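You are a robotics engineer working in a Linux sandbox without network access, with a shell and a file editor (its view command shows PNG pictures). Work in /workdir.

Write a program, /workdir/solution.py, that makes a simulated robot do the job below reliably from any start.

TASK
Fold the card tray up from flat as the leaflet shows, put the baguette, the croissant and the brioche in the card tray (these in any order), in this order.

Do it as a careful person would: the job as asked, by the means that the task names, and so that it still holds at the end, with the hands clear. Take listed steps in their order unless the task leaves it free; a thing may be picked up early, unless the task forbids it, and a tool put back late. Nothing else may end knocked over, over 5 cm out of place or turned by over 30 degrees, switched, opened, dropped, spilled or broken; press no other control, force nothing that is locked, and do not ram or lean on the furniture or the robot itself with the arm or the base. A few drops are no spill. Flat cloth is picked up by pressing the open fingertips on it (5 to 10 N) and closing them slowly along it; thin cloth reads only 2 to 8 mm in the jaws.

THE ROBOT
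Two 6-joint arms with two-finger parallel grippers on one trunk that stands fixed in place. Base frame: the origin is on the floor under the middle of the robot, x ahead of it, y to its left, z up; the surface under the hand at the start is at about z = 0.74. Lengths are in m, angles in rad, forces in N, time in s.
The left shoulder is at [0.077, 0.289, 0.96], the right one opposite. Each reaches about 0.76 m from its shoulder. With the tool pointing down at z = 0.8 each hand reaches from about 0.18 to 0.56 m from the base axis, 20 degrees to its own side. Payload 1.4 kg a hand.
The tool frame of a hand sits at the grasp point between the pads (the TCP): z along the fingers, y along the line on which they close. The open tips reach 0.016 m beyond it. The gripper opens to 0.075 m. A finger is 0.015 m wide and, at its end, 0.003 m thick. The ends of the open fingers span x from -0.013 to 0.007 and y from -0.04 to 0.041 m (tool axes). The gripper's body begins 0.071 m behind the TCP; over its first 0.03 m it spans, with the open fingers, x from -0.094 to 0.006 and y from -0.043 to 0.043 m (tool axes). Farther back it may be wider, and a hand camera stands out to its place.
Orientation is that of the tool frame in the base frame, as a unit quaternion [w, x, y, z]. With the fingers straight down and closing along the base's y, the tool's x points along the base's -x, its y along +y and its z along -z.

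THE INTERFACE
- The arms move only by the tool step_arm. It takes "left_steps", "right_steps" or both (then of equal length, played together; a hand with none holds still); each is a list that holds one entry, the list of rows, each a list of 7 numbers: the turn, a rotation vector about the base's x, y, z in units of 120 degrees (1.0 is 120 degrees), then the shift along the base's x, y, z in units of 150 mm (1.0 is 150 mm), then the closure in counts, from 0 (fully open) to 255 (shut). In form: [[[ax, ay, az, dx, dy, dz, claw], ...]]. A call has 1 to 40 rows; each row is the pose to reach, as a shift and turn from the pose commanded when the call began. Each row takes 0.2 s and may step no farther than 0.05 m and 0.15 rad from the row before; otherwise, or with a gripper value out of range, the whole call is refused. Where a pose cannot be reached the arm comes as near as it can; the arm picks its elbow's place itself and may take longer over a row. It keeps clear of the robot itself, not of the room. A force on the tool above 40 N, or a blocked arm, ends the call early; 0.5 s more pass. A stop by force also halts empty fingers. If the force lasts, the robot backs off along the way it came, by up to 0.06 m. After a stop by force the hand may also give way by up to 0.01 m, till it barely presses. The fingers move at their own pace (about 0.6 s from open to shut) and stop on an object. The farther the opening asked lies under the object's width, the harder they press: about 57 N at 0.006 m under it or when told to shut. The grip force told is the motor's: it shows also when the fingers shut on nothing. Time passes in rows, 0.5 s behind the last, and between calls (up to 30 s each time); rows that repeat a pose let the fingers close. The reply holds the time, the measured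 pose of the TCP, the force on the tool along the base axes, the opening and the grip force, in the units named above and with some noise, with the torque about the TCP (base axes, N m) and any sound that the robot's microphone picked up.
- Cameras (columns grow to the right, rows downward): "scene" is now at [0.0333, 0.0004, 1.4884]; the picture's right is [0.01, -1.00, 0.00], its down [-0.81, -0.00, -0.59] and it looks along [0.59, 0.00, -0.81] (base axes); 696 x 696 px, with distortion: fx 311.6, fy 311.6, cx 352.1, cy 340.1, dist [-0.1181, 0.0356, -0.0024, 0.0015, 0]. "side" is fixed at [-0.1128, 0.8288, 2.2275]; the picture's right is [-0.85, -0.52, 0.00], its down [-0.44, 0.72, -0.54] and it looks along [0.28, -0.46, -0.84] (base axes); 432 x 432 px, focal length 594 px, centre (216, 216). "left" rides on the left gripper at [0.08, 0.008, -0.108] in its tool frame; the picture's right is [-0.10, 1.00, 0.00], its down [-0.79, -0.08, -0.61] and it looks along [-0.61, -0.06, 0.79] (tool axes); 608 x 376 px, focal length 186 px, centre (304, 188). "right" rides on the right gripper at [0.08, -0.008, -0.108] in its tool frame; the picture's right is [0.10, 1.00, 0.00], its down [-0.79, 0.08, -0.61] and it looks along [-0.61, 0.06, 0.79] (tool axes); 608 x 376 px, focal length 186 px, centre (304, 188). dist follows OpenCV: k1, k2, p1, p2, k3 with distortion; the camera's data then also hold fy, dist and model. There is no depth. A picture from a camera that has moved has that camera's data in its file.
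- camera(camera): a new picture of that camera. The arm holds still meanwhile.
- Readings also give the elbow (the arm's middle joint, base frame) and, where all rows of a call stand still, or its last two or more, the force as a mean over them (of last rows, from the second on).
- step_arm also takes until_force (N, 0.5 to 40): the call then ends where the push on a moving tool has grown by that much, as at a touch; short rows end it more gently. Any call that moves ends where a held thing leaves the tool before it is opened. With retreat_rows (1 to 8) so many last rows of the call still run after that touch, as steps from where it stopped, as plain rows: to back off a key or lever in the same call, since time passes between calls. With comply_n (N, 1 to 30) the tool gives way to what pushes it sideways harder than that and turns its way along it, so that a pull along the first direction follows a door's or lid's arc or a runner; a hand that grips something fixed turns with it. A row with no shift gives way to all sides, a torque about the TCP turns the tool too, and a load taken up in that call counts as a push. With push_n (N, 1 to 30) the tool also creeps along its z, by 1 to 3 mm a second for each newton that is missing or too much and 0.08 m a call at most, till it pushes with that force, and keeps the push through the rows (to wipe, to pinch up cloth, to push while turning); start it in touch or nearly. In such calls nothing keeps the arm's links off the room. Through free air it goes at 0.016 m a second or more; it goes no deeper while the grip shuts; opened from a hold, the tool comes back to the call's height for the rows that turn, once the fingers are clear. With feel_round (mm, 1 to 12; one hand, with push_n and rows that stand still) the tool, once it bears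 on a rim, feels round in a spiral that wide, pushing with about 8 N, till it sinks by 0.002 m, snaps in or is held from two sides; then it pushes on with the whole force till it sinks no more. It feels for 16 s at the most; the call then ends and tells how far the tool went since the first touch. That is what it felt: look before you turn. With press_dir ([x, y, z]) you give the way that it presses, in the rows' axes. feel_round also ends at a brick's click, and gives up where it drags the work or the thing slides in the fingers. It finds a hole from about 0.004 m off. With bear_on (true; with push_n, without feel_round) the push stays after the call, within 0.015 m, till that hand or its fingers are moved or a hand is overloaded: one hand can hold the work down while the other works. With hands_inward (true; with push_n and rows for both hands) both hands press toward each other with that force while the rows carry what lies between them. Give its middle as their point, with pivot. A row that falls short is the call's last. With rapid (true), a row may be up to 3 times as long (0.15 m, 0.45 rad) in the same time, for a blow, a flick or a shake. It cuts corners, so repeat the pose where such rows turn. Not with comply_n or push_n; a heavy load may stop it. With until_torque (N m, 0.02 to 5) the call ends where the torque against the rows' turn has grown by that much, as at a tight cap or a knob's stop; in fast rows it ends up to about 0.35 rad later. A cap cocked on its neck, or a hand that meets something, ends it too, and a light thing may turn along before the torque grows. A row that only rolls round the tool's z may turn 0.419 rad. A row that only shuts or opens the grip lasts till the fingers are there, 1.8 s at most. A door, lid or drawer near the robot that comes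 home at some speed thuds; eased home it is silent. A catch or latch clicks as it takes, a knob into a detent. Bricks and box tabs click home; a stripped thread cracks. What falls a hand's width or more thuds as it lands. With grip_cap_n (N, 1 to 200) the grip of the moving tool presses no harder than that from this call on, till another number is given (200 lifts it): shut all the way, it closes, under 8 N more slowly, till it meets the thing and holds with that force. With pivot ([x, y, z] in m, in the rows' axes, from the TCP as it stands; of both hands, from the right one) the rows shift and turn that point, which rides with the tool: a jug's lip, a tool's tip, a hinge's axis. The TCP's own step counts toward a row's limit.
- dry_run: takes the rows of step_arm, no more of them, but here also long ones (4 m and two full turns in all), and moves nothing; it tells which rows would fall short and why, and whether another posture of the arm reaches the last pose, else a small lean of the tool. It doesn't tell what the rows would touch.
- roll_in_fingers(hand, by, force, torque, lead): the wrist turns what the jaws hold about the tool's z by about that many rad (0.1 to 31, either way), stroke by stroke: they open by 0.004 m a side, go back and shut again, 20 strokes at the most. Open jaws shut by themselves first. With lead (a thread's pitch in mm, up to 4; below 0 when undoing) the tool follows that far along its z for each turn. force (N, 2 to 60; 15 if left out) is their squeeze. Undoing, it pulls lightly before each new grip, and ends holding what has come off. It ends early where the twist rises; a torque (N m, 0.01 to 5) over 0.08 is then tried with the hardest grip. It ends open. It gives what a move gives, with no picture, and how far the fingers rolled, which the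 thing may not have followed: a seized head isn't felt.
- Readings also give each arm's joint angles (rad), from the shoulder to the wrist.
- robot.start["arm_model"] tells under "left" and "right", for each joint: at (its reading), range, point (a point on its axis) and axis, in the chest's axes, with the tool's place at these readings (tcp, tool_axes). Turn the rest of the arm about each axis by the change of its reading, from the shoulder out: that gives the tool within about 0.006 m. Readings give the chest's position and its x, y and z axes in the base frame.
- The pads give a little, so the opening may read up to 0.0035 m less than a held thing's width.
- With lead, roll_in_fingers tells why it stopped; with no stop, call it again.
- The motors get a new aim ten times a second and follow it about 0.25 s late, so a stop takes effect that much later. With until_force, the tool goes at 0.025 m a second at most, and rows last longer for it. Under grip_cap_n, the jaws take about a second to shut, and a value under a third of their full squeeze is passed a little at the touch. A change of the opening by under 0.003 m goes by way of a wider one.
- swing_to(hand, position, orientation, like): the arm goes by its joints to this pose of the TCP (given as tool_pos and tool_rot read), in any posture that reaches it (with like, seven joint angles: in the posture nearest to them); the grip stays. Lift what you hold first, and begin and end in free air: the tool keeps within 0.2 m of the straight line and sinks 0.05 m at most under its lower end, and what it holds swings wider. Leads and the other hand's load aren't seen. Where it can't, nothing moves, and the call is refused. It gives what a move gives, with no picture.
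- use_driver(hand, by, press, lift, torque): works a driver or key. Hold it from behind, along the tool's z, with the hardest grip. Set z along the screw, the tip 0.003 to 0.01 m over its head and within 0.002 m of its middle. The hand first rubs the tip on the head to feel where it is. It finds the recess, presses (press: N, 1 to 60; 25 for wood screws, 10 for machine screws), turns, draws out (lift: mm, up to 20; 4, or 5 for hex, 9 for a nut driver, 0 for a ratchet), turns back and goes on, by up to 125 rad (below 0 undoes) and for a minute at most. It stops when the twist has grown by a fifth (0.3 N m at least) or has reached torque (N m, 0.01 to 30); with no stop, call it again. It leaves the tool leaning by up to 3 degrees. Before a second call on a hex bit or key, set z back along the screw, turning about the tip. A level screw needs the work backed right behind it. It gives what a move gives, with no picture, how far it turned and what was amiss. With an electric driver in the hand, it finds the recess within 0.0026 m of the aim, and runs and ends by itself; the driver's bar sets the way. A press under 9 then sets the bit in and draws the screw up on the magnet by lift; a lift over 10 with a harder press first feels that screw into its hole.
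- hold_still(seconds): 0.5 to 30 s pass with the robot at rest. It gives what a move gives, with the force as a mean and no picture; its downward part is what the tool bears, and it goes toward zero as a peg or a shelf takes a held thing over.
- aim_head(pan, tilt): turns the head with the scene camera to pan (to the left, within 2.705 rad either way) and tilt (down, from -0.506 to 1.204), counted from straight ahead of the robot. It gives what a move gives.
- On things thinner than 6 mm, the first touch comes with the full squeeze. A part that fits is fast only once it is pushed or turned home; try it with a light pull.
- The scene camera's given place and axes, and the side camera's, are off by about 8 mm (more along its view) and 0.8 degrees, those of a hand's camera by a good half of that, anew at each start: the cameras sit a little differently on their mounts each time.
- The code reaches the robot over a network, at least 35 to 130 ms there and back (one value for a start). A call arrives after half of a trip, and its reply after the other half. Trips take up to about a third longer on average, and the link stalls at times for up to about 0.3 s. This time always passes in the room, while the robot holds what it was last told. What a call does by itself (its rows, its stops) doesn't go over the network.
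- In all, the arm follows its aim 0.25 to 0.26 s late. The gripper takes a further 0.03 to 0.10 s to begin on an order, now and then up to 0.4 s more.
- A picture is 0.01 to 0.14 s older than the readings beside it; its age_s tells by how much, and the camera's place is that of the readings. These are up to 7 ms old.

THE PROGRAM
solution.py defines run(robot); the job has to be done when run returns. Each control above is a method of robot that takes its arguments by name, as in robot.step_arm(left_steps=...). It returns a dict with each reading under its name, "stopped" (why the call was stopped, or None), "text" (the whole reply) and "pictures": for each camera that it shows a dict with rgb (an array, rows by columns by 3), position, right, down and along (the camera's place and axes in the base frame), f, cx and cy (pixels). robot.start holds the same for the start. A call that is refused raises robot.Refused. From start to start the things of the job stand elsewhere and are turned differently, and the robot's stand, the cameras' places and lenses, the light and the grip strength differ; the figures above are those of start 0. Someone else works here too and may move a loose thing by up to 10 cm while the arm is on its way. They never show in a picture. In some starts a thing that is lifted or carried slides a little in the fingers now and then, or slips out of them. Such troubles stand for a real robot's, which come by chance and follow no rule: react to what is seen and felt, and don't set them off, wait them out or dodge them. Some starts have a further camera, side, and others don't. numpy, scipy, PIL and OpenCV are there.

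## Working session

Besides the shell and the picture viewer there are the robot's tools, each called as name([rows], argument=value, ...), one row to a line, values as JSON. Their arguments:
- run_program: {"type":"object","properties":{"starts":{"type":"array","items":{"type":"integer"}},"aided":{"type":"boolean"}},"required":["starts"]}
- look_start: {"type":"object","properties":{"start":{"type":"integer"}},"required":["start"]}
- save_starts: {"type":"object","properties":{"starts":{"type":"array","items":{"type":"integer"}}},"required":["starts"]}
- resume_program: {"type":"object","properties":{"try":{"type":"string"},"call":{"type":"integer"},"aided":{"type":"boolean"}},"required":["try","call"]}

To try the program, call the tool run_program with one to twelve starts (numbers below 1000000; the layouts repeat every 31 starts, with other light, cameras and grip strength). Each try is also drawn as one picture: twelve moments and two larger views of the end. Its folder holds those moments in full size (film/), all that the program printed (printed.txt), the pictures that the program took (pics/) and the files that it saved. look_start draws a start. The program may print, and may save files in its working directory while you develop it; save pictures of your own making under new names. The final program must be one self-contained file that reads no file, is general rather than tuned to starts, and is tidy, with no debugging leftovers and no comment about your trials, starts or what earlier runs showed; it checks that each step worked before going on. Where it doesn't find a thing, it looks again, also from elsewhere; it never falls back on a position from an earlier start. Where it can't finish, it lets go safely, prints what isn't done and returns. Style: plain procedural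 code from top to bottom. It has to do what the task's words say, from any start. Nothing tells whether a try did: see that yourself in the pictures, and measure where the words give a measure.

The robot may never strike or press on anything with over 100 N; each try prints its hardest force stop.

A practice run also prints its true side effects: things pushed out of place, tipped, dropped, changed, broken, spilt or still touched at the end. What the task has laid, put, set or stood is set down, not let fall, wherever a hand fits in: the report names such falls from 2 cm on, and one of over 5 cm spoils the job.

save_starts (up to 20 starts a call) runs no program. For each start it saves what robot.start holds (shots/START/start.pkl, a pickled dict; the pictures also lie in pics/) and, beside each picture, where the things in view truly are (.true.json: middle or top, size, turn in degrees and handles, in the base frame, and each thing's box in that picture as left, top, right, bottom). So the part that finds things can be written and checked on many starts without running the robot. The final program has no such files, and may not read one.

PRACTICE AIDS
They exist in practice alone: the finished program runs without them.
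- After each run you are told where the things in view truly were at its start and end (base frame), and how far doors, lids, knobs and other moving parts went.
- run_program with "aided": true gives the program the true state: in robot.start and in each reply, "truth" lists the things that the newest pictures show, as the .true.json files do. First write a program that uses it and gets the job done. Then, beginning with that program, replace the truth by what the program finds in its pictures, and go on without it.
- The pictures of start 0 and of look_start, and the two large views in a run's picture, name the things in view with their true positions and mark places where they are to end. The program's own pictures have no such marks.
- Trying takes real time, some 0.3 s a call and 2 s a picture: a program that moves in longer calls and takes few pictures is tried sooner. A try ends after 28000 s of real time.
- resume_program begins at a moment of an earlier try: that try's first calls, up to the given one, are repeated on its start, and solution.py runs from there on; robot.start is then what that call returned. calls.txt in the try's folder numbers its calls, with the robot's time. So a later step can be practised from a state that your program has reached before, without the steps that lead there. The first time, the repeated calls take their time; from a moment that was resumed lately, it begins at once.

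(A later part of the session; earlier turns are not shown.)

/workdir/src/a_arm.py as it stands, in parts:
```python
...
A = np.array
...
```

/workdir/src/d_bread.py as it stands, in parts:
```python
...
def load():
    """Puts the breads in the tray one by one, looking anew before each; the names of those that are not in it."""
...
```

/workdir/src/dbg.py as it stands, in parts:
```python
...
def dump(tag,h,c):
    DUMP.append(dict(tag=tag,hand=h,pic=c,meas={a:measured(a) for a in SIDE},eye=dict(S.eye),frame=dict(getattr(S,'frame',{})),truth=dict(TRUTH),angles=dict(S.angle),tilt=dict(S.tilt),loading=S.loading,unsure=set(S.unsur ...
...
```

```bash
cd /workdir; head -c 29000 src/c_fold.py
```

```text
# ---------------------------------------------------------------- holding and shifting the tray

def brushes(hand, p, R):
    """Whether the gripper's body would touch the table, the bread or a panel that stands up."""
    (origin, T), hull = S.frame[hand], p + HULL @ R.T
    v, u, z = ((hull - origin) @ T).T
    hit = (z < 0.012) | (z < 0.07) & (abs(turned(hull[:, :2] - S.board[0], -S.board[1])) < BOARD[2]).all(1)
    for k in (1, -1):
        if ('wall', k) in S.standing:
            hit |= (abs(k * v - 0.092) < 0.02) & (abs(u) < 0.2) & (z < 0.048)
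        if ('ears', k) in S.standing:
            hit |= (abs(k * u - 0.108) < 0.018) & (abs(v) < 0.1) & (z < 0.055)
    return hit.any()


def holds(hand, places, push):
    """Options for pressing the tray down at one of the places (cost, place)."""
    options = []
    for (cost, place), lean, pitch in product(places, (15, 25, 35, 45, 53), (0, 15, 30)):
        place, R = A([*place, 0.001]), pointing(hand, lean, pitch)
        p, axes, _, force = on_tray(hand, place, R, push=push)
        joints = inverse(hand, p, axes)[0]
        share = min(1, STRAIN / np.linalg.norm(forward(hand, joints + wind_up(hand, joints, force))[0] - p))
        options.append((cost + abs(lean - 30) / 100 + pitch / 60 + 3 * (1 - share), (place, R, share * A(push)),
                        [target(p, axes, push=share * force), on_tray(hand, place + 0.055 * UP, R)]))
    return options


def hold(hand, place, R, push):
    travel(hand, [on_tray(hand, place + [-0.02, SIDE[hand] * 0.04, 0.11], R, 255)])
    go(hand, [on_tray(hand, place + [-0.005, SIDE[hand] * 0.005, 0.06], R)])
    locate(hand)
    go(hand, [on_tray(hand, place + 0.008 * UP, R, 255)])
    go(hand, [on_tray(hand, place, R, push=-2 * UP)], least=3)
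    go(hand, [on_tray(hand, place, R, push=push[2] * UP)])
    go(hand, [target(measured(hand)[0], S.goal[hand][1], None, S.frame[hand][1] @ push)], gain=0)
    log('hold', where(hand), S.last[hand + '_wrist_force'])  #D


def lift_off(hands):
    """Takes the push off the tips where they stand, then raises them."""
    for hand in hands:
        S.goal[hand] = measured(hand)[0], S.goal[hand][1]
    play({h: [target(*S.goal[h], push=-3 * UP), target(S.goal[h][0] + 0.012 * UP, S.goal[h][1])] for h in hands}, least=3)
    play({h: [target(S.goal[h][0] + 0.05 * UP, S.goal[h][1])] for h in hands})


def aside(hand):
    (p, R), origin, side = S.goal[hand], S.frame[hand][0], SIDE[hand]
    y = side * max(side * origin[1] + 0.22, 0.06)
    if side * (p[1] - y) < -0.01:
        travel(hand, [target([*p[:2], max(p[2], 0.87)], R), target([min(origin[0], 0.36), y, 0.88], R)])
    elif p[2] < 0.86:
        travel(hand, [target([*p[:2], 0.88], R)])


def drag(way, turn):
    """Slides the tray over the table under the fingertips."""
    def options(hand, places):
        (origin, T), found = S.frame[hand], []
        for (cost, place), lean, pitch in product(places, (15, 30, 45), (10, 25, 40)):
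            place, R = A([*place, 0.001]), pointing(hand, lean, pitch)
            tips = origin + T @ place + 0.08 * UP, origin + T @ place, origin + way + rz(turn) @ T @ place + 0.06 * UP
            found.append((cost + (lean + pitch) / 60, (place, T.T @ R), [target(tip - R @ TIP, R) for tip in tips]))
        return found

    def places(side):
        across = (0.14, 0.18) if S.angle['top', side] == 0 else (0.06,)
        return [(-v * 5 + u, (v, side * u)) for u in across for v in (0, -0.05)]

    try:
        grips = dict(zip(('right', 'left'), plan('left', options('right', places(-1)), options('left', places(1)))))
    except Trouble:
        alone = [(cost, hand, grip) for hand in SIDE for cost, grip, targets in options(hand, [(0, (0, 0))])
                 if shapes(hand, targets) is not None]
        if not alone:
            raise
        _, hand, grip = min(alone, key=lambda option: option[0])
        grips, turn = {hand: grip}, 0
        aside(OTHER[hand])
    for hand in grips:
        aside(hand)
    for hand, (place, R) in grips.items():
        travel(hand, [on_tray(hand, place + 0.11 * UP, R, 255), on_tray(hand, place + 0.08 * UP, R)])
        locate(hand)
    play({hand: [on_tray(hand, place + 0.008 * UP, R, 255)] for hand, (place, R) in grips.items()})
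    play({hand: [on_tray(hand, place, R, push=-6 * UP)] for hand, (place, R) in grips.items()}, ramp=1)
    paths, tips = {hand: [] for hand in grips}, {hand: tip_on_tray(hand) for hand in grips}
    for hand in grips:
        origin, T = S.frame[hand]
        for t in np.linspace(0, 1, 4 + int(np.linalg.norm(way) / 0.008 + abs(turn) / 3)):
            S.frame[hand] = origin + t * way, rz(t * turn) @ T
            move = way + (rz(turn * (t + 0.5)) - rz(turn * (t - 0.5))) @ T @ tips[hand]
            pull = S.frame[hand][1].T @ (move * [3.6 if move[0] > 0 else 6, 4.5, 0]) / max(np.linalg.norm(move), 0.004)
            paths[hand].append(on_tray(hand, tips[hand], T.T @ rz(-t * turn) @ T @ grips[hand][1], push=pull - 6 * UP))
    play(paths, ramp=1.5)
    lift_off(grips)
    survey()


def room_to_board(middle, yaw, board):
    """The gap between the bread board and the tray, were they to lie so. The blank needs room for a finger as well."""
    board = np.float32(board[0] + turned(BOARD, board[1]))
    tray = hull_of(middle + turned(footprint(S.angle) if S.loading else np.vstack([footprint({}), [0, -0.225]]), yaw))
    return min(-cv2.pointPolygonTest(one, corner.tolist(), True)
               for one, other in ((board, tray), (tray, board)) for corner in other)


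def place_for_tray(x, board):
    """The place at this distance that is nearest to the middle and leaves room to the board, on the way there too."""
    middle, yaw = S.tray[0][:2], yaw_of(S.tray[1])
    passing = min(0.008, room_to_board(middle, yaw, board))
    least, room = (0.02, 0.035) if S.loading else (0.11, 0.018)
    for y in np.arange(least, 0.5, 0.005):
        goal = A([x, y])
        if room_to_board(goal, 0, board) > room and all(
                room_to_board(middle + t * (goal - middle), (1 - t) * yaw, board) >= passing for t in (0.25, 0.5, 0.75)):
            return goal
    return A([x, middle[1]])


def shift(x, nearer, farther, askew=3, board=None):
    """Lays the tray square at about this distance from the robot."""
    for _ in range(4):
        way, yaw = place_for_tray(x, board or S.board) - S.tray[0][:2], yaw_of(S.tray[1])
        log('shift', way + S.tray[0][:2], way, -yaw)  #D
        if -farther < way[0] < nearer and -0.02 < way[1] < 0.008 and abs(yaw) < askew:
            return
        drag(np.r_[way, 0], -yaw)


def push_board(way):
    """Pushes the bread board by its edge with the open fingertips, as nearly this way as they keep it straight."""
    (middle, yaw), heading = S.board, bearing(*way)
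    side = int(round((heading - yaw) / 90))
    normal = yaw + 90 * side
    along = polar(np.clip(heading, normal - 18, normal + 18))
    start = middle - along * (BOARD[2][side % 2] / (along @ polar(normal)) + 0.03)
    ends = [to_tray(np.r_[start + length * along, TABLE]) for length in (0, 0.03 + way @ along)]
    T, options = S.tray[1], []
    push = T.T @ np.r_[3.5 * along, 0]
    for hand, (flip, pitch), roll in product(SIDE, ((0, 0), (0, 15), (0, -12), (0, 30), (180, 32), (180, 42)), (0, 4, -4)):
        R = T.T @ rz(normal) @ ry(-pitch) @ rx(roll) @ rz(180 - flip) @ DOWN
        targets = [on_tray(hand, end + z * UP, R, push=push) for end in ends for z in (0, 0.09)]
        if shapes(hand, targets, 0.92, False) is not None:
            options.append((abs(pitch - 5) + 3 * abs(roll) + 10 * (hand == 'left'), hand, R))
    if not options:
        raise Trouble('the bread board is out of reach')
    _, hand, R = min(options, key=lambda option: option[0])
    log('push', hand, _, way, ends)  #D
    ferry(hand, ends[0] + 0.1 * UP, R, step=0.04, twist=0.13)
    go(hand, [on_tray(hand, ends[0] + 0.03 * UP, R, 0)])
    above = touch_down(hand, ends[0], R)
    if above > 0.011:
        raise Trouble('the fingers do not get behind the bread board')
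    start, end = (place + (above + 0.002) * UP for place in ends)
    go(hand, [on_tray(hand, start, R), on_tray(hand, start + 0.03 * (end - start) / np.linalg.norm(end - start), R, push=push / 2),
              on_tray(hand, end, R, push=push)], step=0.008, least=2)
    log('  pushed', where(hand), felt(hand))  #D
    end = tip_on_tray(hand) - push * 0.004
    go(hand, [on_tray(hand, end, R), on_tray(hand, end + 0.1 * UP, R)], least=3)
    survey()


def make_room(x):
    """Pushes the bread board to the right if it lies where the tray has to be for both hands to reach it."""
    for _ in range(4):
        lack = place_for_tray(x, S.board)[1] - 0.16
        if lack < 0.03:
            return
        if S.board_home is None:
            S.board_home = S.board
        push_board(A([0, -lack]))


def clear_up():
    """Draws the finished tray well onto the table and within reach of the bread, and puts the board back."""
    shift(max(0.37, S.edge + 0.11), 0.02, 0.02, 10, S.board_home)
    for _ in range(4):
        if S.board_home is None or np.linalg.norm(S.board_home[0] - S.board[0]) < 0.025:
            return
        push_board(S.board_home[0] - S.board[0])


def first_look():
    """Sets the head camera right by what the left hand sees from close by."""
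    travel('left', [on_tray('left', A([0, 0, z]), S.tray[1].T @ pointing('left', 15, 10), 0) for z in (0.13, 0.07)])
    locate('left')
    S.bias = (S.frame['left'][0] - S.tray[0]) * [1, 1, 0]
    log('bias', S.bias, S.edge)  #D


# ---------------------------------------------------------------- folding

def stroke(hand, axis, side, crease, sideways, R):
    """Helpers that place the back of the inner finger by its way out from a crease and its height."""
    out = np.eye(3)[axis] * side
    base = out * crease + np.eye(3)[1 - axis] * sideways
    inward = -np.sign(out @ R[:, 1])

    def point(width):
        return TIP + [0, inward * (width / 2 + 0.0025), 0]

    def aim(d, z, push_out=0, push_up=0, width=0, axes=R):
        return on_tray(hand, base + d * out + z * UP, axes, claw_for(width), push_out * out + push_up * UP, point(width))

    def tip():
        place = tip_on_tray(hand, point(max(opening(hand), 0))) - base
        return A([place @ out, place[2]])

    def correct(d, z):
        origin, T = S.frame[hand]
        S.frame[hand] = origin + T @ (d * out + z * UP), T

    def st(tag): F=felt(hand); log('  ',tag,np.round(tip()*1000,1),A([F@out,F[2]]).round(1),round(opening(hand)*1000,1),angs())  #D
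    S.st=st  #D
    return aim, tip, correct


def feel_table(hand, aim, tip, correct, d, floor=-0.001):
    go(hand, [aim(d, floor + 0.007), aim(d, floor, 0, -4)], least=3, ramp=0.8)
    S.st('down')  #D
    correct(0, np.clip(tip()[1] - floor, -0.007, 0.007))


def meet_edge(hand, aim, d, z, press):
    """Brings the tip sideways against a panel's edge."""
    go(hand, [aim(d + 0.014, z + 0.006)], least=3)
    go(hand, [aim(d + 0.01, z + 0.002, 0, -press / 2), aim(d + 0.005, z, -press / 2, -press),
              aim(d, z, -2.5 - press / 2, -press)], ramp=0.6, least=2)
    S.st('meet')  #D
    go(hand, [aim(d, z, -6 - press / 2, -press)], ramp=1.2)
    S.st('push')  #D


SPREAD, EAR_LENGTH = 0.066, 0.0849

# The fingertip's way as it lifts an ear: out from the crease, height, and the push outward and upward.
POP = (0.084, 0.01, -11.5, 1), (0.083, 0.018, -10, 1), (0.08, 0.028, -7.5, 0.5), (0.073, 0.04, -4.5, 0), (0.062, 0.052, -1, 0)


def at_wall(a, u, lean):
    """Targets for the left hand rolled inward about a long wall's crease; out and up place the inner pad's end."""
    def pose(roll, out, up, width, claw=None, press=0):
        Q = ry(-a * roll)
        return on_tray('left', A([a * WALL, u, 0.001]) + Q @ [a * (out + width / 2), 0, up],
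                       Q @ pointing('left', lean, 0, 90), claw, -press * UP)
    def st(tag):  #D
        w=opening('left'); Rm=axes_on_tray('left'); s=np.sign(a*Rm[0,1]); pts=[tip_on_tray('left',TIP+[0,k*s*w/2,0]) for k in (-1,1)]  #D
        log('  ',tag,*['%.0f,%.1f'%((a*p[0]-WALL)*1000,p[2]*1000) for p in pts],'w',round(w*1000,1),'roll',round(np.degrees(np.arctan2(a*Rm[0,2],-Rm[2,2]))),A(S.last['left_wrist_force']).round(),S.last['left_gripper_force'],S.last['right_wrist_force'][2],angs())  #D
    S.st=st  #D
    return pose


def buckle(hand, aim, tip, correct, length, on_table, steps, rows):
    """Pushes a flat panel's end toward its crease and lifts it through the steps, so that it stays off the table."""
    low, press = (-0.001, 4) if on_table else (-0.005, 0)
    travel(hand, [aim(length + 0.014, 0.06)])
    if on_table:
        feel_table(hand, aim, tip, correct, length + 0.014)
    meet_edge(hand, aim, length, low, press)
    go(hand, [aim(length, low, -12, -press), aim(length, low, -12, 0), aim(length, 0.004, -12, 1)], ramp=1.5, least=2)
    S.st('lift')  #D
    go(hand, [aim(*step) for step in steps], least=rows)
    S.st('rise')  #D
    go(hand, [aim(length + 0.005, 0.055), aim(length + 0.005, 0.08)])
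    S.st('free')  #D


def raise_wall(a, pose, farthest):
    """Pinches the raised ear by its edges and rolls the wall up by it; whether it ends flat between the pads."""
    travel('left', [pose(0, -0.012, 0.08, SPREAD, claw_for(SPREAD))])
    for _ in range(7):
        go('left', [pose(0, -0.012, 0.02, SPREAD, claw_for(SPREAD)), pose(0, -0.012, 0.003, SPREAD)], least=2)
        go('left', [pose(0, 0.003, 0.003, 0.03, 255)], least=6, grip_cap_n=50)
        S.st('shut')  #D
        width = opening('left')
        if width < 0.012:
            break
        go('left', [pose(roll, 0.003, 0.003, width, press=2) for roll in np.linspace(10, farthest, 4)])
        S.st('rolled')  #D
        if opening('left') < 0.012 and S.angle['wall', a]:
            break
        if opening('left') > 0.012:
            S.angle['wall', a] = 40
            S.unsure.add(('wall', a))
        go('left', [pose(farthest, -0.008, 0.012, 0.055, claw_for(0.055))], least=3)
    if not S.angle['wall', a]:
        go('left', [pose(0, 0, 0.08, 0)])
    return S.angle['wall', a] > 0


def crease_wall(pose, farthest):
    """Grips a wall by its faces and holds it far over, so that it springs back to upright."""
    go('left', [target(*S.goal['left'], claw_for(0.024))], least=2)
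    go('left', [pose(0, -0.008, 0.01, 0.024)])
    S.st('round')  #D
    go('left', [pose(0, -0.001, 0.01, 0.002, 255)], least=6, grip_cap_n=50)
    S.st('grip')  #D
    go('left', [pose(roll, -0.001, 0.01, 0.002, press=2) for roll in np.linspace(10, farthest, 6)])
    keep(S.robot.hold_still(seconds=6))
    S.st('held')  #D
    go('left', [pose(roll, -0.001, 0.01, 0.002) for roll in np.linspace(farthest - 10, -3, 5)])
    go('left', [pose(-3, -0.015, 0.012, 0.03, claw_for(0.03))], least=3)
    go('left', [pose(0, -0.015, 0.075, 0.03)])
    S.st('up')  #D


def fold_wall(a):
    S.standing.add(('wall', a))
    pokes, pinches, grips = [], [], []
    for lean, pitch in product((0, 10), (0, 10, 20)):
        aim = stroke('left', 1, 1, EAR, a * 0.106, pointing('left', lean, pitch))[0]
        pokes.append(((lean + pitch) / 30, (lean, pitch), [aim(0.1, 0.08), aim(0.1, 0), aim(0.085, 0, -12, -4), aim(0.06, 0.05)]))
    for lean, roll in product((0, 15), (50, 44, 38)):
        pose = at_wall(a, 0.155, lean)
        pinches.append((lean / 30 + (50 - roll) / 12, (lean, roll), [pose(0, -0.012, 0.08, SPREAD), pose(0, 0, 0, SPREAD), pose(roll, 0, 0, 0.04)]))
    for u, lean, roll in product((0.155, 0.08, 0.04), (0, 15, 22, 28), range(46, 61, 2)):
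        pose = at_wall(a, u, lean)
        grips.append((lean / 200 - u + (60 - roll) / 5, (u, lean, roll), [pose(0, 0, 0.07, 0), pose(roll, 0, 0.01, 0, press=2)]))
    places = [(u * 5 + abs(v - 0.02) * 5, (v, u)) for u in (-0.03, -0.06, -0.09) for v in (-0.02, 0.02, 0.05)
              if S.tray[0][0] + v > S.edge + 0.04]
    held, poke, pinch, grip = plan('left', holds('right', places, (0, 3, -18)), pokes, pinches, grips)
    log(poke, pinch, grip)  #D
    aside('left')
    hold('right', *held)
    for _ in range(5):
        aim, tip, correct = stroke('left', 1, 1, EAR, a * 0.106, pointing('left', *poke))
        travel('left', [on_tray('left', A([a * 0.05, 0.18, 0.09]), pointing('left', *poke), 255)])
        locate('left')
        S.unsure.add(('ear', a, 1))
        if S.angle['wall', a] == 0:
            buckle('left', aim, tip, correct, EAR_LENGTH, S.tray[0][0] + a * 0.1 > S.edge, POP, 2)
        if raise_wall(a, at_wall(a, 0.155, pinch[0]), pinch[1]):
            break
    else:
        raise Trouble('a long wall does not come up')
    crease_wall(at_wall(a, *grip[:2]), grip[2])
    S.angle['wall', a] = 85
    aside('left')
    lift_off(['right'])


def fold_ears(hand):
    """Sweeps the two ears at one end far round, so that they spring back to lie along the end.

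    The first push is low and far out, or the wall would tip in and jam the ear on the flap.
    """
    b = SIDE[hand]

    def sweep(a, angle, poses, z=None, push=0):
        (c, s), done = polar(angle), np.interp(angle, [35, 125], [0, 1])
        radius, z = 0.07 - 0.012 * done, z or np.interp(angle, [-5, 40], [0.013, 0.018])
        return on_tray(hand, A([a * (WALL + 0.003 - radius * s), b * (EAR + radius * c), z]),
                       pointing(hand, *(poses[0] + done * (poses[1] - poses[0]))), 255, push * A([-a * c, -b * s, 0]))

    def options(a):
        last = list(product((0, 15, 30), (0, 10, 20), (0, 45)))
        if a > 0:
            pairs = [((lean + 20 - pitch) / 60 + yaw / 100, A([(lean, pitch, yaw)] * 2)) for lean, pitch, yaw in last]
        else:
            pairs = [((lean + pitch) / 60 + yaw / 100 + (15 - first) / 15, A([(lean, first, 90), (lean, pitch, yaw)]))
                     for lean, pitch, yaw in last for first in (15, 8, 0)]
        return [(cost, poses, [sweep(a, angle, poses, z) for angle, z in ((-32, 0.08), (-32, 0), (35, 0), (80, 0), (150, 0))]) for cost, poses in pairs]

    sides = [a for a in (1, -1) if S.angle['ear', a, b] < 70]
    grip, *chosen = plan(hand, holds(OTHER[hand], [(abs(u - 0.03) * 8, (0, -b * u)) for u in (0, 0.03, 0.06)], (0, 0, -9)), *map(options, sides))
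    aside(hand)
    hold(OTHER[hand], *grip)
    for a, poses in zip(sides, chosen):
        travel(hand, [on_tray(hand, A([a * 0.04, b * 0.17, 0.09]), pointing(hand, *poses[1]), 255)])
        locate(hand)
        S.unsure.add(('ear', a, b))
        for _ in range(3):
            go(hand, [sweep(a, -32, poses, 0.08), sweep(a, -32, poses, 0.025)])
            go(hand, [sweep(a, -32, poses)], least=4)
            go(hand, [sweep(a, angle, poses, push=0.5) for angle in range(-20, 41, 10)], least=2)
            log('   ear', where(hand), S.last[hand+'_wrist_force'], angs())  #D
            go(hand, [sweep(a, angle, poses, push=0.5) for angle in range(50, 151, 10)])
            log('   ear', where(hand), angs())  #D
            far_round = b * tip_on_tray(hand)[1] < 0.075
            go(hand, [sweep(a, angle, poses[[1, 1]]) for angle in (130, 110, 85, 65)] + [sweep(a, 65, poses[[1, 1]], 0.08)])
            if far_round:
                break
        else:
            raise Trouble('an ear does not go round')
        S.angle['ear', a, b] = 85
    S.standing.add(('ears', b))
    aside(hand)
    lift_off([OTHER[hand]])


# The fingertip's way as it kinks an end flap at its first crease and lays the inner wall far over, given like POP.
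KINK = ((0.09, 0.01, -9.5, 1), (0.088, 0.02, -7, 1), (0.083, 0.031, -5.5, 0.5), (0.075, 0.04, -5, 0), (0.066, 0.044, -4, 0),
        (0.054, 0.045, -3.5, 0), (0.044, 0.041, -3, 0), (0.034, 0.035, -3, -1), (0.026, 0.029, -2.5, -2), (0.023, 0.021, -2, -3),
        (0.05, 0.04, 0, 0))

# The inner fingertip's way over an end that stands half up: out from the crease, height and opening in mm.
ROLL = A([(55, 57, 0), (30, 57, 10), (10, 57, 36), (-10, 54, 38), (-22, 51, 36), (-27, 48, 34)])


def raise_flap(hand, aim):
    """Grips the inner wall, which stands up from the table, and pulls the flap upright; whether it was in the jaws."""
    def arc(angle, out=0):
        return aim(*(HEIGHT * polar(angle) + [-0.0025, 0.026]), out)

    go(hand, [aim(0.026, z, width=0.05) for z in (0.08, 0.05)])
    go(hand, [aim(0.026, 0.022, width=0.05)], least=4)
    S.st('round')  #D
    go(hand, [arc(4)], least=6, grip_cap_n=50)
    S.st('grip')  #D
    held = 0.0006 < opening(hand) < 0.012
    if held:
        go(hand, [arc(angle, out) for angle, out in ((15, -1), (30, -1), (50, -1.5), (70, -2), (92, -3))], least=4)
        S.st('arc')  #D
        keep(S.robot.hold_still(seconds=2))
        go(hand, [arc(70), arc(45)], least=2)
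        S.st('back')  #D
    go(hand, [target(*S.goal[hand], claw_for(0.03))], least=3)
    go(hand, [aim(0.012, 0.1, width=0.03)])
    S.st('free')  #D
    return held


def roll_flap(hand, aim, tip, pitch, lean):
    """Pushes the flap over the ears and its inner wall down, the outer finger backing it; whether that went down.

    Where it rests on the ears, the finger works it to and fro until it drops.
    """
    R = pointing(hand, lean, pitch)
    go(hand, [aim(0.06, 0.1, axes=R)])
    go(hand, [aim(d, z, -1, 0, width, R) for d, z, width in ROLL / 1000], least=4)
    S.st('rolled')  #D
    for d, out, down in ((-25, 0, 2), (-23, 1, 4), (-19, 3, 5), (-25, -1, 7), (-19, 4, 9), (-25, -1, 12), (-19, 4, 14)):
        go(hand, [aim(d / 1000, 0.036, out, -down, 0.031, pointing(hand, 0.6 * lean, pitch))], least=4)
        S.st((d, out, down))  #D
        if tip()[1] < 0.038:
            break
    else:
        return False
    for _ in range(4):
        if tip()[1] < 0.028:
            break
        go(hand, [aim(-0.022, 0.025, 0.5, -down, 0.027, pointing(hand, 3, pitch))], least=3)
        S.st((25, down))  #D
        down += 2.5
    return tip()[1] < 0.033


def pinch_end(hand, aim):
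    """Squeezes the inner wall against the outer one, first midway, then at its foot; whether both were in the jaws."""
    def squeeze(z, down, force):
        p, R, _, _ = aim(-0.008, z, 0, 0, 0.007)
        go(hand, [target(p, R, 255, -down * UP)], least=6, grip_cap_n=force)
        S.st(('shut', z))  #D

    squeeze(0.02, 4, 40)
    doubled = 0.0047 < opening(hand) < 0.02
    if doubled:
        go(hand, [aim(-0.018, 0.02, 0, 0, 0.022)], least=3)
        S.st('eased')  #D
        go(hand, [aim(-0.018, 0.011, 0, -1, 0.022)], least=4)
        S.st('low')  #D
        squeeze(0.011, 0, 55)
        doubled = 0.0047 < opening(hand) < 0.01
        go(hand, [target(*S.goal[hand], 255)], least=5, grip_cap_n=8)
        S.st('light')  #D
        go(hand, [target(S.goal[hand][0] - 0.008 * UP, S.goal[hand][1], 255, -12 * UP)], least=6)
        S.st('pressed')  #D
    p, R = measured(hand)[0], S.goal[hand][1]
    go(hand, [target(p, R, 255, -2 * UP)], least=3)
    go(hand, [target(p, R, claw_for(opening(hand) + 0.02))], least=3, grip_cap_n=50)
    S.st('open')  #D
    go(hand, [aim(-0.017, 0.09, width=0.027)])
    S.st('up')  #D
    return doubled


def press_ridge(hand):
    """Presses on the top of an end, which clicks its tabs home."""
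    R, ridge = pointing(hand, 0, 0, 90), A([0, SIDE[hand] * 0.1085, 0.045])
    travel(hand, [on_tray(hand, ridge + 0.05 * UP, R, 60)])
    go(hand, [on_tray(hand, ridge + 0.005 * UP, R)], least=4)
    go(hand, [on_tray(hand, ridge, R, push=-14 * UP)], ramp=2)
    log('ridge', where(hand), angs())  #D
    lift_off([hand])


def fold_end(hand):
    b = SIDE[hand]
    scoops, rolls = [], []
    for pitch in (0, 10, 20, 30):
        aim = stroke(hand, 1, b, END, 0.005, pointing(hand, 0, pitch))[0]
        scoops.append((pitch / 40, pitch, [aim(0.11, 0.05), aim(0.092, 0, -12, -4), aim(0, 0.064, -3), aim(-0.008, 0.004, 0, -3, 0.007)]))
    for pitch, lean in product((0, 10, 20, 30), (28, 22, 15)):
        aim = stroke(hand, 1, b, END, 0.005, pointing(hand, lean, pitch))[0]
        rolls.append((pitch / 40 + (28 - lean) / 20, (pitch, lean), [aim(0.07, 0.06), aim(-0.025, 0.036, -1, -8, 0.031)]))
    places = [(abs(u - 0.03) * 8, (0, -b * u)) for u in (0.01, 0.03, 0.05)]
    grip, scoop, roll = plan(hand, holds(OTHER[hand], places, (0, b * 4, -18)), scoops, rolls)
    log(scoop, roll)  #D
    aim, tip, correct = stroke(hand, 1, b, END, 0.005, pointing(hand, 0, scoop))
    aside(hand)
    hold(OTHER[hand], *grip)
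    travel(hand, [aim(0.1, 0.11), aim(0.1, 0.06)])
    locate(hand)
    S.unsure.add(('outer', b))
    for _ in range(4 if S.angle['outer', b] == 0 else 0):
        S.clicks, S.angle['top', b] = 0, 45
        buckle(hand, aim, tip, correct, FLAP, True, KINK, 4)
        if raise_flap(hand, aim):
            S.angle['outer', b] = 45
            break
    if S.angle['outer', b] == 0:
        raise Trouble('an end flap does not come up')
    for _ in range(3):
        if roll_flap(hand, aim, tip, *roll) and pinch_end(hand, aim):
            break
        go(hand, [aim(tip()[0], 0.1, width=opening(hand))])
        S.st('again')  #D
    else:
        raise Trouble('an end does not roll over')
    aside(hand)
    lift_off([OTHER[hand]])
    if S.clicks < 2:
        aside(OTHER[hand])
        press_ridge(hand)
    log('CLICKS', S.clicks); ang()  #D
    if S.clicks < 2:
        raise Trouble('the tabs of an end have not clicked home')
    S.angle.update({(name, b): 90 for name in ('outer', 'top', 'inner')})
    S.loading = S.angle['inner', -b] == 90
```

```bash
cd /workdir; tail -c +29001 src/c_fold.py; cat src/d_bread.py
```

```text
# ---------------------------------------------------------------- the bread

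# Length, width and height of each bread, from the longest down, and its place (v, u) in the tray.
BREADS = {'baguette': (0.18, 0.044, 0.037), 'croissant': (0.111, 0.049, 0.037), 'brioche': (0.055, 0.055, 0.046)}
BERTHS = {'baguette': (0.043, 0), 'croissant': (-0.036, 0.035), 'brioche': (-0.036, -0.063)}
SQUEEZE = {'baguette': 6, 'croissant': 4, 'brioche': 4}
CARRY = 0.088


def loaf(name, yaw):
    """Points on a bread's crust, from its middle."""
    (c, s), (cross, up) = polar(np.arange(0, 181, 12)), polar(np.arange(0, 360, 20))
    girth = abs(s) ** (0.55 if name == 'baguette' else 1)
    points = np.stack(np.broadcast_arrays(c[:, None], np.outer(girth, cross), np.outer(girth, up)), -1)
    return (points.reshape(-1, 3) * BREADS[name] / 2) @ rz(yaw).T


def to_tray(place):
    return (place - S.tray[0]) @ S.tray[1]


def support(place):
    """The height of what a thing at this place of the tray frame lies on."""
    board = turned((S.tray[0] + S.tray[1] @ place)[:2] - S.board[0], -S.board[1])
    return 0.011 if (abs(board) < BOARD[2]).all() else 0


def find_breads(c):
    """Middle and turn, in the tray frame, of each bread that the head camera shows."""
    level, eye, found = TABLE + 0.03, A(c['position']), {}
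    value = cv2.morphologyEx(crust(top_view(c, level), c['white']), cv2.MORPH_CLOSE, disk(2))
    value[GRID[..., 0] < S.edge - 0.03] = 0
    for name in BREADS:
        shape = hull_of(loaf(name, 0))
        score, place, yaw = find_shape(value, shape)
        log('  bread', name, round(score, 2), place, yaw, TRUTH.get(name, {}).get('centre'), TRUTH.get(name, {}).get('yaw'))  #D
        if score > 0.25:
            cv2.fillPoly(value, [np.int32((CORNER - place - turned(shape * [1.1, 1.25], yaw))[:, ::-1] / CELL)], 0)
            height = support(to_tray(np.r_[place, level])) + BREADS[name][2] / 2
            place = eye + (np.r_[place, level] - eye) * (eye[2] - S.tray[0][2] - height) / (eye[2] - level)
            found[name] = to_tray(place), yaw - yaw_of(S.tray[1])
    return found


def see_bread(hand, c, name, middle, yaw):
    """Middle and turn of a bread that the hand's camera should show about here."""
    (origin, T), (axes, eye) = S.tray, eye_pose(hand)
    points, guess = middle + loaf(name, yaw), origin + T @ middle
    shadow = eye + (points - eye) * ((eye[2] - middle[2]) / (eye[2] - points[:, 2]))[:, None]
    top = top_view(c, guess[2], (axes @ T.T, origin + T @ eye))
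    dump('bread', hand, c)  #D
    value = cv2.morphologyEx(crust(top, S.white[hand]), cv2.MORPH_CLOSE, disk(2))
    value[~top.any(2)] = 0.4
    turns = [0] if name == 'brioche' else range(-24, 25, 2)
    score, place, turn = search(value, hull_of((shadow - middle) @ T.T), turns, 3, (guess[:2], 0.045))
    S.seen = top, value, turned(hull_of((shadow - middle) @ T.T), turn) + place  #D
    seen_picture(guess)  #D
    log('  see', name, round(score, 2), (place - guess[:2]) * 1000, turn, place, TRUTH.get(name, {}).get('centre'), TRUTH.get(name, {}).get('yaw'))  #D
    if score < 0.35:
        raise Trouble('the %s is not where it was' % name)
    return to_tray(np.r_[place, guess[2]]), yaw + turn


def in_tray(name, middle, yaw):
    return (abs(middle + 0.85 * loaf(name, yaw))[:, :2] < [WALL, EAR]).all()


def elbow_room(name, breads, yaw):
    """How far the open fingers round a bread stay from the other breads and from the tray's walls."""
    fingers = breads[name][0][:2] + turned(A(oblong(-0.01, 0.01, -0.04, 0.04)), yaw)
    others = [hull_of(middle + loaf(other, turn)) for other, (middle, turn) in breads.items() if other != name]
    return min(min([-cv2.pointPolygonTest(other, finger.tolist(), True) for other in others]
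                   + [abs(cv2.pointPolygonTest(np.float32(oblong(-WALL, WALL, -EAR, EAR)), finger.tolist(), True))])
               for finger in fingers)


def berth_for(name, breads):
    """The middle of a bread once it is in the tray: its own place, or the nearest one that is free."""
    others = [hull_of(middle + loaf(other, turn)) for other, (middle, turn) in breads.items()
              if other != name and in_tray(other, middle, turn)]
    shape, slack = hull_of(loaf(name, 90)), EAR - 0.017 - BREADS[name][0] / 2

    def cost(place):
        room = min([0.012] + [-cv2.pointPolygonTest(other, point.tolist(), True) for other in others for point in place + shape])
        return np.linalg.norm(place - BERTHS[name]) - 30 * room

    places = [A(place) for place in product(np.linspace(-0.045, 0.045, 7), np.linspace(-slack, slack, 9))]
    return np.r_[min([A(BERTHS[name])] + places, key=cost), 0.001 + BREADS[name][2] / 2]


def tips_round(name, middle, R, width, deepest=0.016):
    """Where the fingertips belong round a bread: past its middle, but clear of what it lies on."""
    depth = (BREADS[name][2] / 2 - 0.002 - width / 2 * abs(R[2, 1])) / -R[2, 2]
    return middle + min(depth, deepest) * R[:, 2]


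def cheapest(hand, name, middle, options):
    """The first of the options (cost, ..., axes) with which the hand reaches a bread there, and high above it."""
    for option in sorted(options, key=lambda option: option[0]):
        R = option[-1]
        targets = [on_tray(hand, tips_round(name, middle, R, 0.05) + z * UP, R) for z in (-0.005, CARRY)]
        if shapes(hand, targets, 0.92, False) is not None and all(abs(inverse(hand, *aim[:2])[0][5]) < 1.85 for aim in targets):
            return option
    return None


def choose_grip(breads, names):
    """Which bread to take next, with which hand, the tool's axes at the bread and in the tray, and its place there."""
    choices = []
    for name, hand in product(names, SIDE):
        (middle, yaw), berth = breads[name], berth_for(name, breads)
        turns = range(0, 360, 20) if name == 'brioche' else (yaw, yaw + 180)
        tight = {turn: 200 * max(0.012 - elbow_room(name, breads, turn), 0) for turn in turns}
        take = cheapest(hand, name, middle, [
            (tight[turn] + (pitch / 30) ** 2 + (roll / 15) ** 2, pitch, roll, rz(turn) @ ry(pitch) @ rx(roll) @ DOWN)
            for turn, pitch, roll in product(turns, range(-48, 49, 12), range(-24, 25, 6))])
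        if take is None:
            continue
        put = cheapest(hand, name, berth, [
            (((pitch - take[1]) / 20) ** 2 + ((roll - take[2]) / 20) ** 2 + (pitch / 60) ** 2 + (roll / 40) ** 2,
             rz(turn) @ ry(pitch) @ rx(roll) @ DOWN)
            for turn, pitch, roll in product((90, -90), range(-36, 37, 6), range(-18, 19, 6))])
        if put is not None:
            choices.append((take[0] + put[0] + names.index(name) + (hand == 'left') / 4, name, hand, take[-1], put[-1], berth))
            log('  option', name, hand, round(take[0], 2), take[1:3], round(put[0], 2))  #D
    return min(choices, key=lambda choice: choice[0])[1:] if choices else None


def ferry(hand, place, R, **how):
    """Takes the hand to a place of the tray frame, round the near side of the table and with the wrist turning the free way."""
    start, end = S.goal[hand], on_tray(hand, place, R)
    middle = (start[0] + end[0]) / 2
    middle[0] = min(middle[0], max(S.tray[0][0], 0.36))
    joints = inverse(hand, middle, DOWN)[0]
    joints[5] = (inverse(hand, *start)[0][5] + inverse(hand, *end[:2])[0][5]) / 2
    far = np.linalg.norm(start[0] - end[0]) > 0.12
    return go(hand, [target(middle, forward(hand, joints)[1]), end] if far else [end], **how)


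def touch_down(hand, place, R):
    """Lowers the fingertips until they, or what they hold, touch; how far above the place that is."""
    go(hand, [on_tray(hand, place - 0.012 * R[:, 2], R)], step=0.012)
    go(hand, [on_tray(hand, place - 0.002 * UP, R, push=-4 * UP)], least=4)
    log('  touch', where(hand), place * 1000, round(opening(hand), 4), S.last[hand + '_wrist_force'])  #D
    return tip_on_tray(hand)[2] - place[2]


def still_held(hand, name, reply):
    if reply['stopped'] or not 0.02 < opening(hand) < 0.068:
        raise Trouble('the %s is not in the fingers' % name)


def pick(hand, name, middle, yaw, R):
    """Looks at a bread from above and again with the fingers round it, grips it gently and lifts it.

    Gives where the fingertips were and their axes.
    """
    ferry(hand, A([*(middle - 0.05 * R[:, 2])[:2], CARRY + 0.01]), R, step=0.04, twist=0.13)
    for _ in range(3):
        go(hand, [on_tray(hand, middle - 0.05 * R[:, 2], R, 0)], least=4)
        seen, turn = see_bread(hand, picture(hand), name, middle, yaw)
        off, middle, R, yaw = np.linalg.norm(seen - middle), seen, rz(turn - yaw) @ R, turn
        if off < 0.012:
            break
    go(hand, [on_tray(hand, middle - 0.045 * R[:, 2], R)], least=2)
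    above = touch_down(hand, tips_round(name, middle, R, 0.075, 0.03), R)
    if above > 0.018:
        raise Trouble('the fingers do not get round the %s' % name)
    middle = see_bread(hand, picture(hand), name, middle + (above + 0.002) * UP, yaw)[0]
    place = tips_round(name, middle, R, BREADS[name][1])
    go(hand, [on_tray(hand, tip_on_tray(hand) + 0.002 * UP, R), on_tray(hand, place, R)], least=2)
    go(hand, [on_tray(hand, place, R, 255)], least=8, grip_cap_n=SQUEEZE[name])
    for _ in range(8):
        width = opening(hand)
        reply = keep(S.robot.hold_still(seconds=0.6))
        log('  gripped', where(hand), opening(hand), S.last[hand + '_gripper_force'])  #D
        if width - opening(hand) < 0.001:
            break
    still_held(hand, name, reply)
    still_held(hand, name, go(hand, [on_tray(hand, A([*place[:2], CARRY]), R)], step=0.015))
    return place, R


def let_go(hand, R):
    place, width = tip_on_tray(hand), opening(hand) + 0.016
    go(hand, [on_tray(hand, place, R, push=-UP)], least=2)
    for _ in range(4):
        go(hand, [on_tray(hand, place, R, claw_for(width))], least=4)
        if opening(hand) > min(width, 0.075) - 0.003:
            break
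    log('  let go', opening(hand), S.last[hand + '_gripper_force'])  #D
    go(hand, [on_tray(hand, place - 0.05 * R[:, 2], R), on_tray(hand, place + 0.11 * UP - 0.02 * R[:, 2], R)], step=0.015)


def put(hand, name, berth, R):
    """Looks at the tray and at how the bread sits in the fingers, and sets it down on the tray's floor."""
    place = tips_round(name, berth, R, BREADS[name][1])
    offset = berth - place
    still_held(hand, name, ferry(hand, A([*place[:2], CARRY]), R, step=0.025, twist=0.1))
    for _ in range(3):
        c = locate(hand, tip_on_tray(hand) + offset + 1.3 * loaf(name, 90))
        middle, yaw = see_bread(hand, c, name, tip_on_tray(hand) + offset, 90)
        offset, R = rz(90 - yaw) @ (middle - tip_on_tray(hand)), rz(90 - yaw) @ R
        place = berth - offset
        still_held(hand, name, go(hand, [on_tray(hand, A([*place[:2], z]), R) for z in (CARRY, 0.06, 0.03)], step=0.012, least=2))
        if touch_down(hand, place, R) < 0.014:
            return let_go(hand, R)
        still_held(hand, name, go(hand, [on_tray(hand, A([*place[:2], CARRY]), R)], step=0.015))
    raise Trouble('the %s does not go down in the tray' % name)


def move_bread(breads, name, hand, take, give_up, berth):
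    if hand not in S.white:
        travel(hand, [on_tray(hand, z * UP, pointing(hand, 15, 10), 0) for z in (0.13, 0.09)])
        locate(hand)
    place, R = pick(hand, name, *breads[name], take)
    try:
        put(hand, name, berth, give_up)
    except Trouble as trouble:
        log('TROUBLE put', trouble)  #D
        if opening(hand) > 0.02:
            go(hand, [on_tray(hand, A([*tip_on_tray(hand)[:2], CARRY]), axes_on_tray(hand))])
            ferry(hand, A([*place[:2], CARRY]), R, step=0.025, twist=0.1)
            touch_down(hand, place, R)
            let_go(hand, R)


def load():
    """Puts the breads in the tray one by one, looking anew before each; the names of those that are not in it."""
    missing = list(BREADS)
    for _ in range(12):
        breads = find_breads(survey())
        missing = [name for name in BREADS if name not in breads or not in_tray(name, *breads[name])]
        names = [name for name in missing if name in breads]
        grip = choose_grip(breads, names)
        if not grip:
            break
        try:
            move_bread(breads, *grip)
        except Trouble as trouble:
            log('TROUBLE', trouble)  #D
            back_off()
    return missing
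```

```bash
cd /workdir; cat runs/083_start20/log.txt; ls runs/083_start20 runs/083_start20/pics; cat dev/refit.py; cat runs/082_start20/log.txt | head -20
```

```text
   fit 461 532 0.0 [-0.2 -0.   0.1] [ 36.3  19.3 -19.7] [ 2.  8.  1.  5. -2.  5.]
survey [0.3809 0.1163 0.741 ] -1.1 edge 0.196 board (array([ 0.48, -0.28]), -3) [0.494, -0.301, 0.746]
    #5  tray [0.394, 0.112, 0.741] -92.0 tilt 0 F=86 LFe=90 Lo=89 Lt=88 Li=91
calib left [-0.012   0.0052  0.0131]
   fit 159 185 0.188 [ 9.2  1.9 -1.4] [-14.7   7.5 -23.5] [-0. -4.  2.  0.  4.  0.]
runs/083_start20:
calls.txt
dump.pkl
film
film.png
log.txt
pics
printed.txt
solution.py

runs/083_start20/pics:
426_scene.json
426_scene.png
431_scene.json
431_scene.png
436_left.json
436_left.png
439_left.json
439_left.png
442_left.json
442_left.png
import sys,pickle,numpy as np,cv2
sys.path.insert(0,'/workdir')
import solution
from solution import *
def overlay(c,view,bent,seen=None,k=2):
    im=cv2.resize(c['rgb'][...,::-1],None,fx=k,fy=k,interpolation=cv2.INTER_CUBIC)
    for n in PANELS: cv2.polylines(im,[np.int32((project(c,folded(n,bent),view)+.5)*k*16)],True,(0,255,0),1,cv2.LINE_AA,4)
    if seen is not None:
        for p in seen: cv2.circle(im,tuple(np.int32((p+.5)*k)),1,(0,0,255),-1)
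    return im
def load_hand(d):
    d['pic']['name']=d['hand']
    S.eye=d['eye']; S.frame=d['frame']; S.angle=d['angles']; S.tilt=d.get('tilt') or {h:np.eye(3) for h in SIDE}; S.push={h:np.zeros(3) for h in SIDE}; S.last={}; S.loading=d.get('loading',False); S.unsure=d.get('unsure',set())
    for h,(p,R) in d['meas'].items():
        x,y,z,w=Rotation.from_matrix(R).as_quat(); S.last[h+'_tool_pos']=p; S.last[h+'_tool_rot']=[w,x,y,z]
if __name__=='__main__':
    D=pickle.load(open(sys.argv[1]+'/dump.pkl','rb')); d=[d for d in D if d['tag']=='locate'][int(sys.argv[2])]
    load_hand(d); h=d['hand']; c=d['pic']; S.white={}
    first=eye_pose(h)
    fit_tray(c,first,tip_on_tray(h),[0.04]*3+[0.01]*3 if len(sys.argv)>3 else [0.005]*6,40); print(LOG)
    cv2.imwrite('v/fit.png',np.vstack([overlay(c,first,S.angle,k=1.5),overlay(c,*S.dbg[0],S.dbg[1],k=1.5)]))
   fit 464 526 0.0 [-0.2 -0.   0.1] [ 36.7  19.5 -20.4] [ 2.  8.  1.  5. -2.  5.]
walls 93 87
survey [0.3805 0.1161 0.741 ] -1.1 edge 0.196 board (array([ 0.48 , -0.275]), -6)
    #5  tray [0.394, 0.112, 0.741] -92.0 tilt 0 F=86 LFe=90 Lo=89 Lt=88 Li=91
calib left [ 0.0009  0.0008 -0.0038]
   fit 293 347 0.007 [-0.1 -0.7 -2.8] [-19.3   3.3  -3. ] [ 14.  -6.  -6. -15.   4.   6.]
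  locate left [0.3997 0.1125 0.744 ] [0.1 0.7 2.8]
bias [ 0.0193 -0.0036  0.    ] 0.2155034424884712
    #12 resumed tray [0.394, 0.112, 0.741] -92.0 tilt 0 F=86 B=86 RFe=90 RBe=90 LFe=90 Ro=89 Rt=90 Ri=89 Lo=89 Lt=88 Li=91
calib right [ 0.0039 -0.0015 -0.0099]
   fit 243 256 0.003 [ 2.   0.7 -4.5] [ 7.   0.5 -6.3] []
  locate right [0.3928 0.1121 0.7473] [-2.  -0.6  4.5]
   fit 416 489 0.0 [-0.2 -0.   0. ] [ 37.4   5.6 -19.8] []
walls 90 90
survey [0.4026 0.1125 0.741 ] -1.0 edge 0.216 board (array([ 0.4975, -0.29  ]), -6)
    #22  tray [0.394, 0.112, 0.741] -92.0 tilt 0 F=86 B=86 RFe=90 RBe=90 LFe=90 Ro=89 Rt=90 Ri=89 Lo=89 Lt=88 Li=91
  bread baguette 0.56 [ 0.575 -0.295] 85 [0.581, -0.311, 0.77] 173.0
  bread croissant 0.46 [ 0.415 -0.28 ] -88 [0.407, -0.291, 0.771] 173.0
  bread brioche 0.7 [ 0.505  -0.2575] -84 [0.499, -0.271, 0.78] 173.0
  touch [  95.7 -456.    11.3] [  97.3308 -455.5611   11.    ] 0.0749 [-0.8, 0.7, 8.3]
```

```bash
cd /workdir; python3 -c "
import cv2,numpy as np
ims=[cv2.imread('runs/083_start20/pics/%d_left.png'%k) for k in (436,439,442)]
cv2.imwrite('v/a.png',np.vstack([np.hstack(ims[:2]),np.hstack([ims[2],np.max(ims,0)])]))"; cat runs/083_start20/calls.txt | tail -20 | cut -c1-200; ls runs/082_start20/pics | head -12; diff <(sed -n '/^def first_look/,/^def /p' runs/082_start20/solution.py) <(sed -n '/^def first_look/,/^def /p' solution.py)
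```

```text
370 610.2 s step_arm
371 612.2 s step_arm
372 616.4 s step_arm
373 616.5 s camera
374 617.3 s swing_to
375 618.2 s swing_to
376 619.2 s step_arm
377 620.2 s step_arm
378 620.3 s camera
379 621.5 s dry_run
380 624.7 s step_arm
381 624.8 s dry_run
382 626.0 s step_arm
383 626.1 s camera
384 626.2 s dry_run
385 627.4 s step_arm
386 627.5 s camera
387 627.6 s dry_run
388 628.8 s step_arm
389 628.9 s camera
426_scene.json
426_scene.png
431_scene.json
431_scene.png
434_left.json
434_left.png
436_left.json
436_left.png
438_left.json
438_left.png
442_right.json
442_right.png
6,8c6
<     S.frame['right'] = S.tray = S.tray[0] + S.bias, S.tray[1]
<     S.edge, S.board = S.edge + S.bias[0], (S.board[0] + S.bias[:2], S.board[1])
<     log('bias', S.bias, S.edge)
---
>     log('bias', S.bias, S.edge)  #D
```

View /workdir/v/a.png

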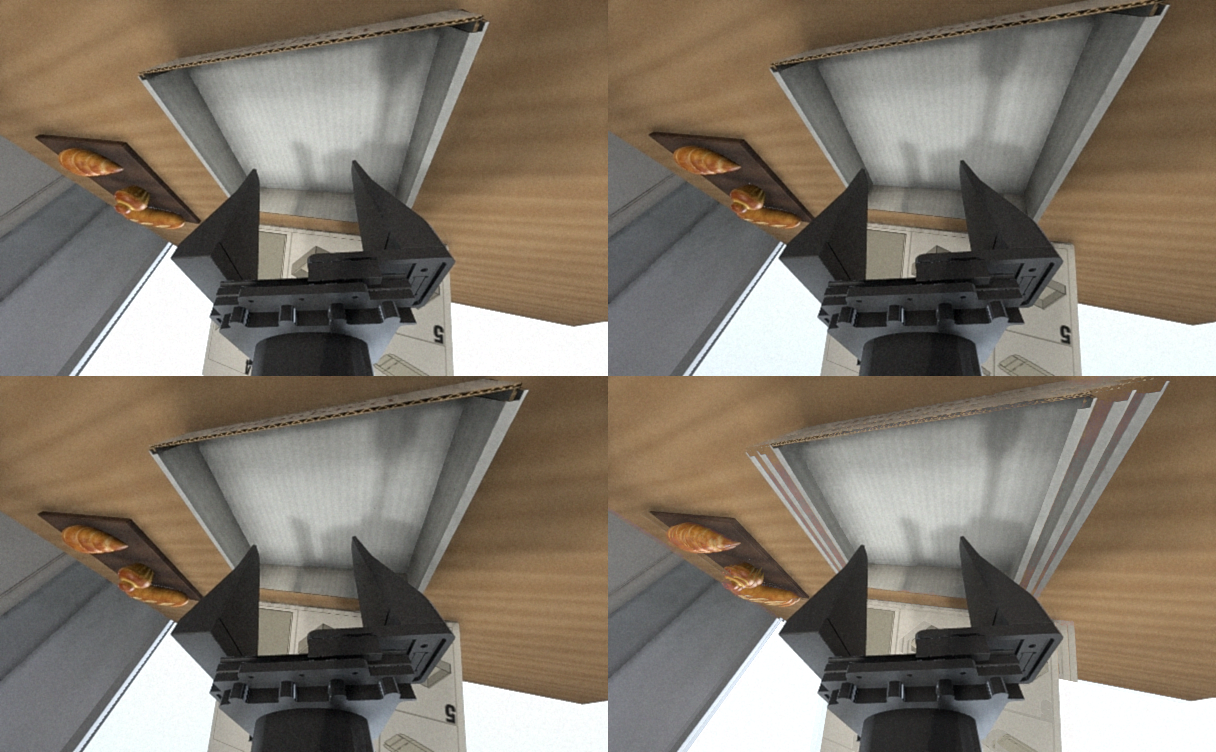

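```bash
cd /workdir; cat > dev/state.py <<'E'
import sys,pickle,numpy as np
D=pickle.load(open(sys.argv[1]+'/dump.pkl','rb'))
e=D[-1]['eye']
print('EYE={'+','.join("%r:(A(%s),A(%s))"%(h,np.round(a,6).tolist(),np.round(p,5).tolist()) for h,(a,p) in e.items())+'}')
E
python3 dev/state.py runs/078_start20; grep calib runs/07[148]_start*/log.txt; grep -n "calib" runs/078_start20/*.txt
```

```text
EYE={'left':(A([[-0.099503, 0.995037, 1.4e-05], [-0.786634, -0.078655, -0.612389], [-0.609349, -0.060945, 0.790556]]),A([0.0801, 0.00831, -0.11096])),'right':(A([[0.096492, 0.995334, -0.000427], [-0.786888, 0.076022, -0.612395], [-0.609505, 0.059427, 0.790552]]),A([0.08525, -0.00948, -0.11638]))}
runs/071_start20/log.txt:calib left [ 0.0006  0.0007 -0.0037]
runs/071_start20/log.txt:calib right [ 0.0058 -0.0013 -0.0079]
runs/074_start1/log.txt:calib left [-0.0019  0.0007  0.001 ]
runs/074_start1/log.txt:calib right [-0.0006  0.0013  0.0016]
runs/074_start11/log.txt:calib left [-0.0001 -0.0032 -0.0008]
runs/074_start11/log.txt:calib right [-0.0035  0.001   0.0019]
runs/074_start2/log.txt:calib left [-0.0042  0.0002  0.0053]
runs/074_start2/log.txt:calib right [ 0.0003 -0.0045 -0.0021]
runs/074_start24/log.txt:calib left [ 0.0017  0.0077 -0.0043]
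runs/074_start24/log.txt:calib right [ 0.0051  0.0027 -0.0033]
runs/074_start7/log.txt:calib left [-0.0002  0.0003 -0.0036]
runs/074_start7/log.txt:calib right [-0.0012  0.0005 -0.0011]
runs/078_start20/log.txt:calib left [ 0.0007  0.0006 -0.0038]
runs/078_start20/log.txt:calib right [ 0.0057 -0.0017 -0.0085]
runs/078_start20/log.txt:5:calib left [ 0.0007  0.0006 -0.0038]
runs/078_start20/log.txt:15:calib right [ 0.0057 -0.0017 -0.0085]
```

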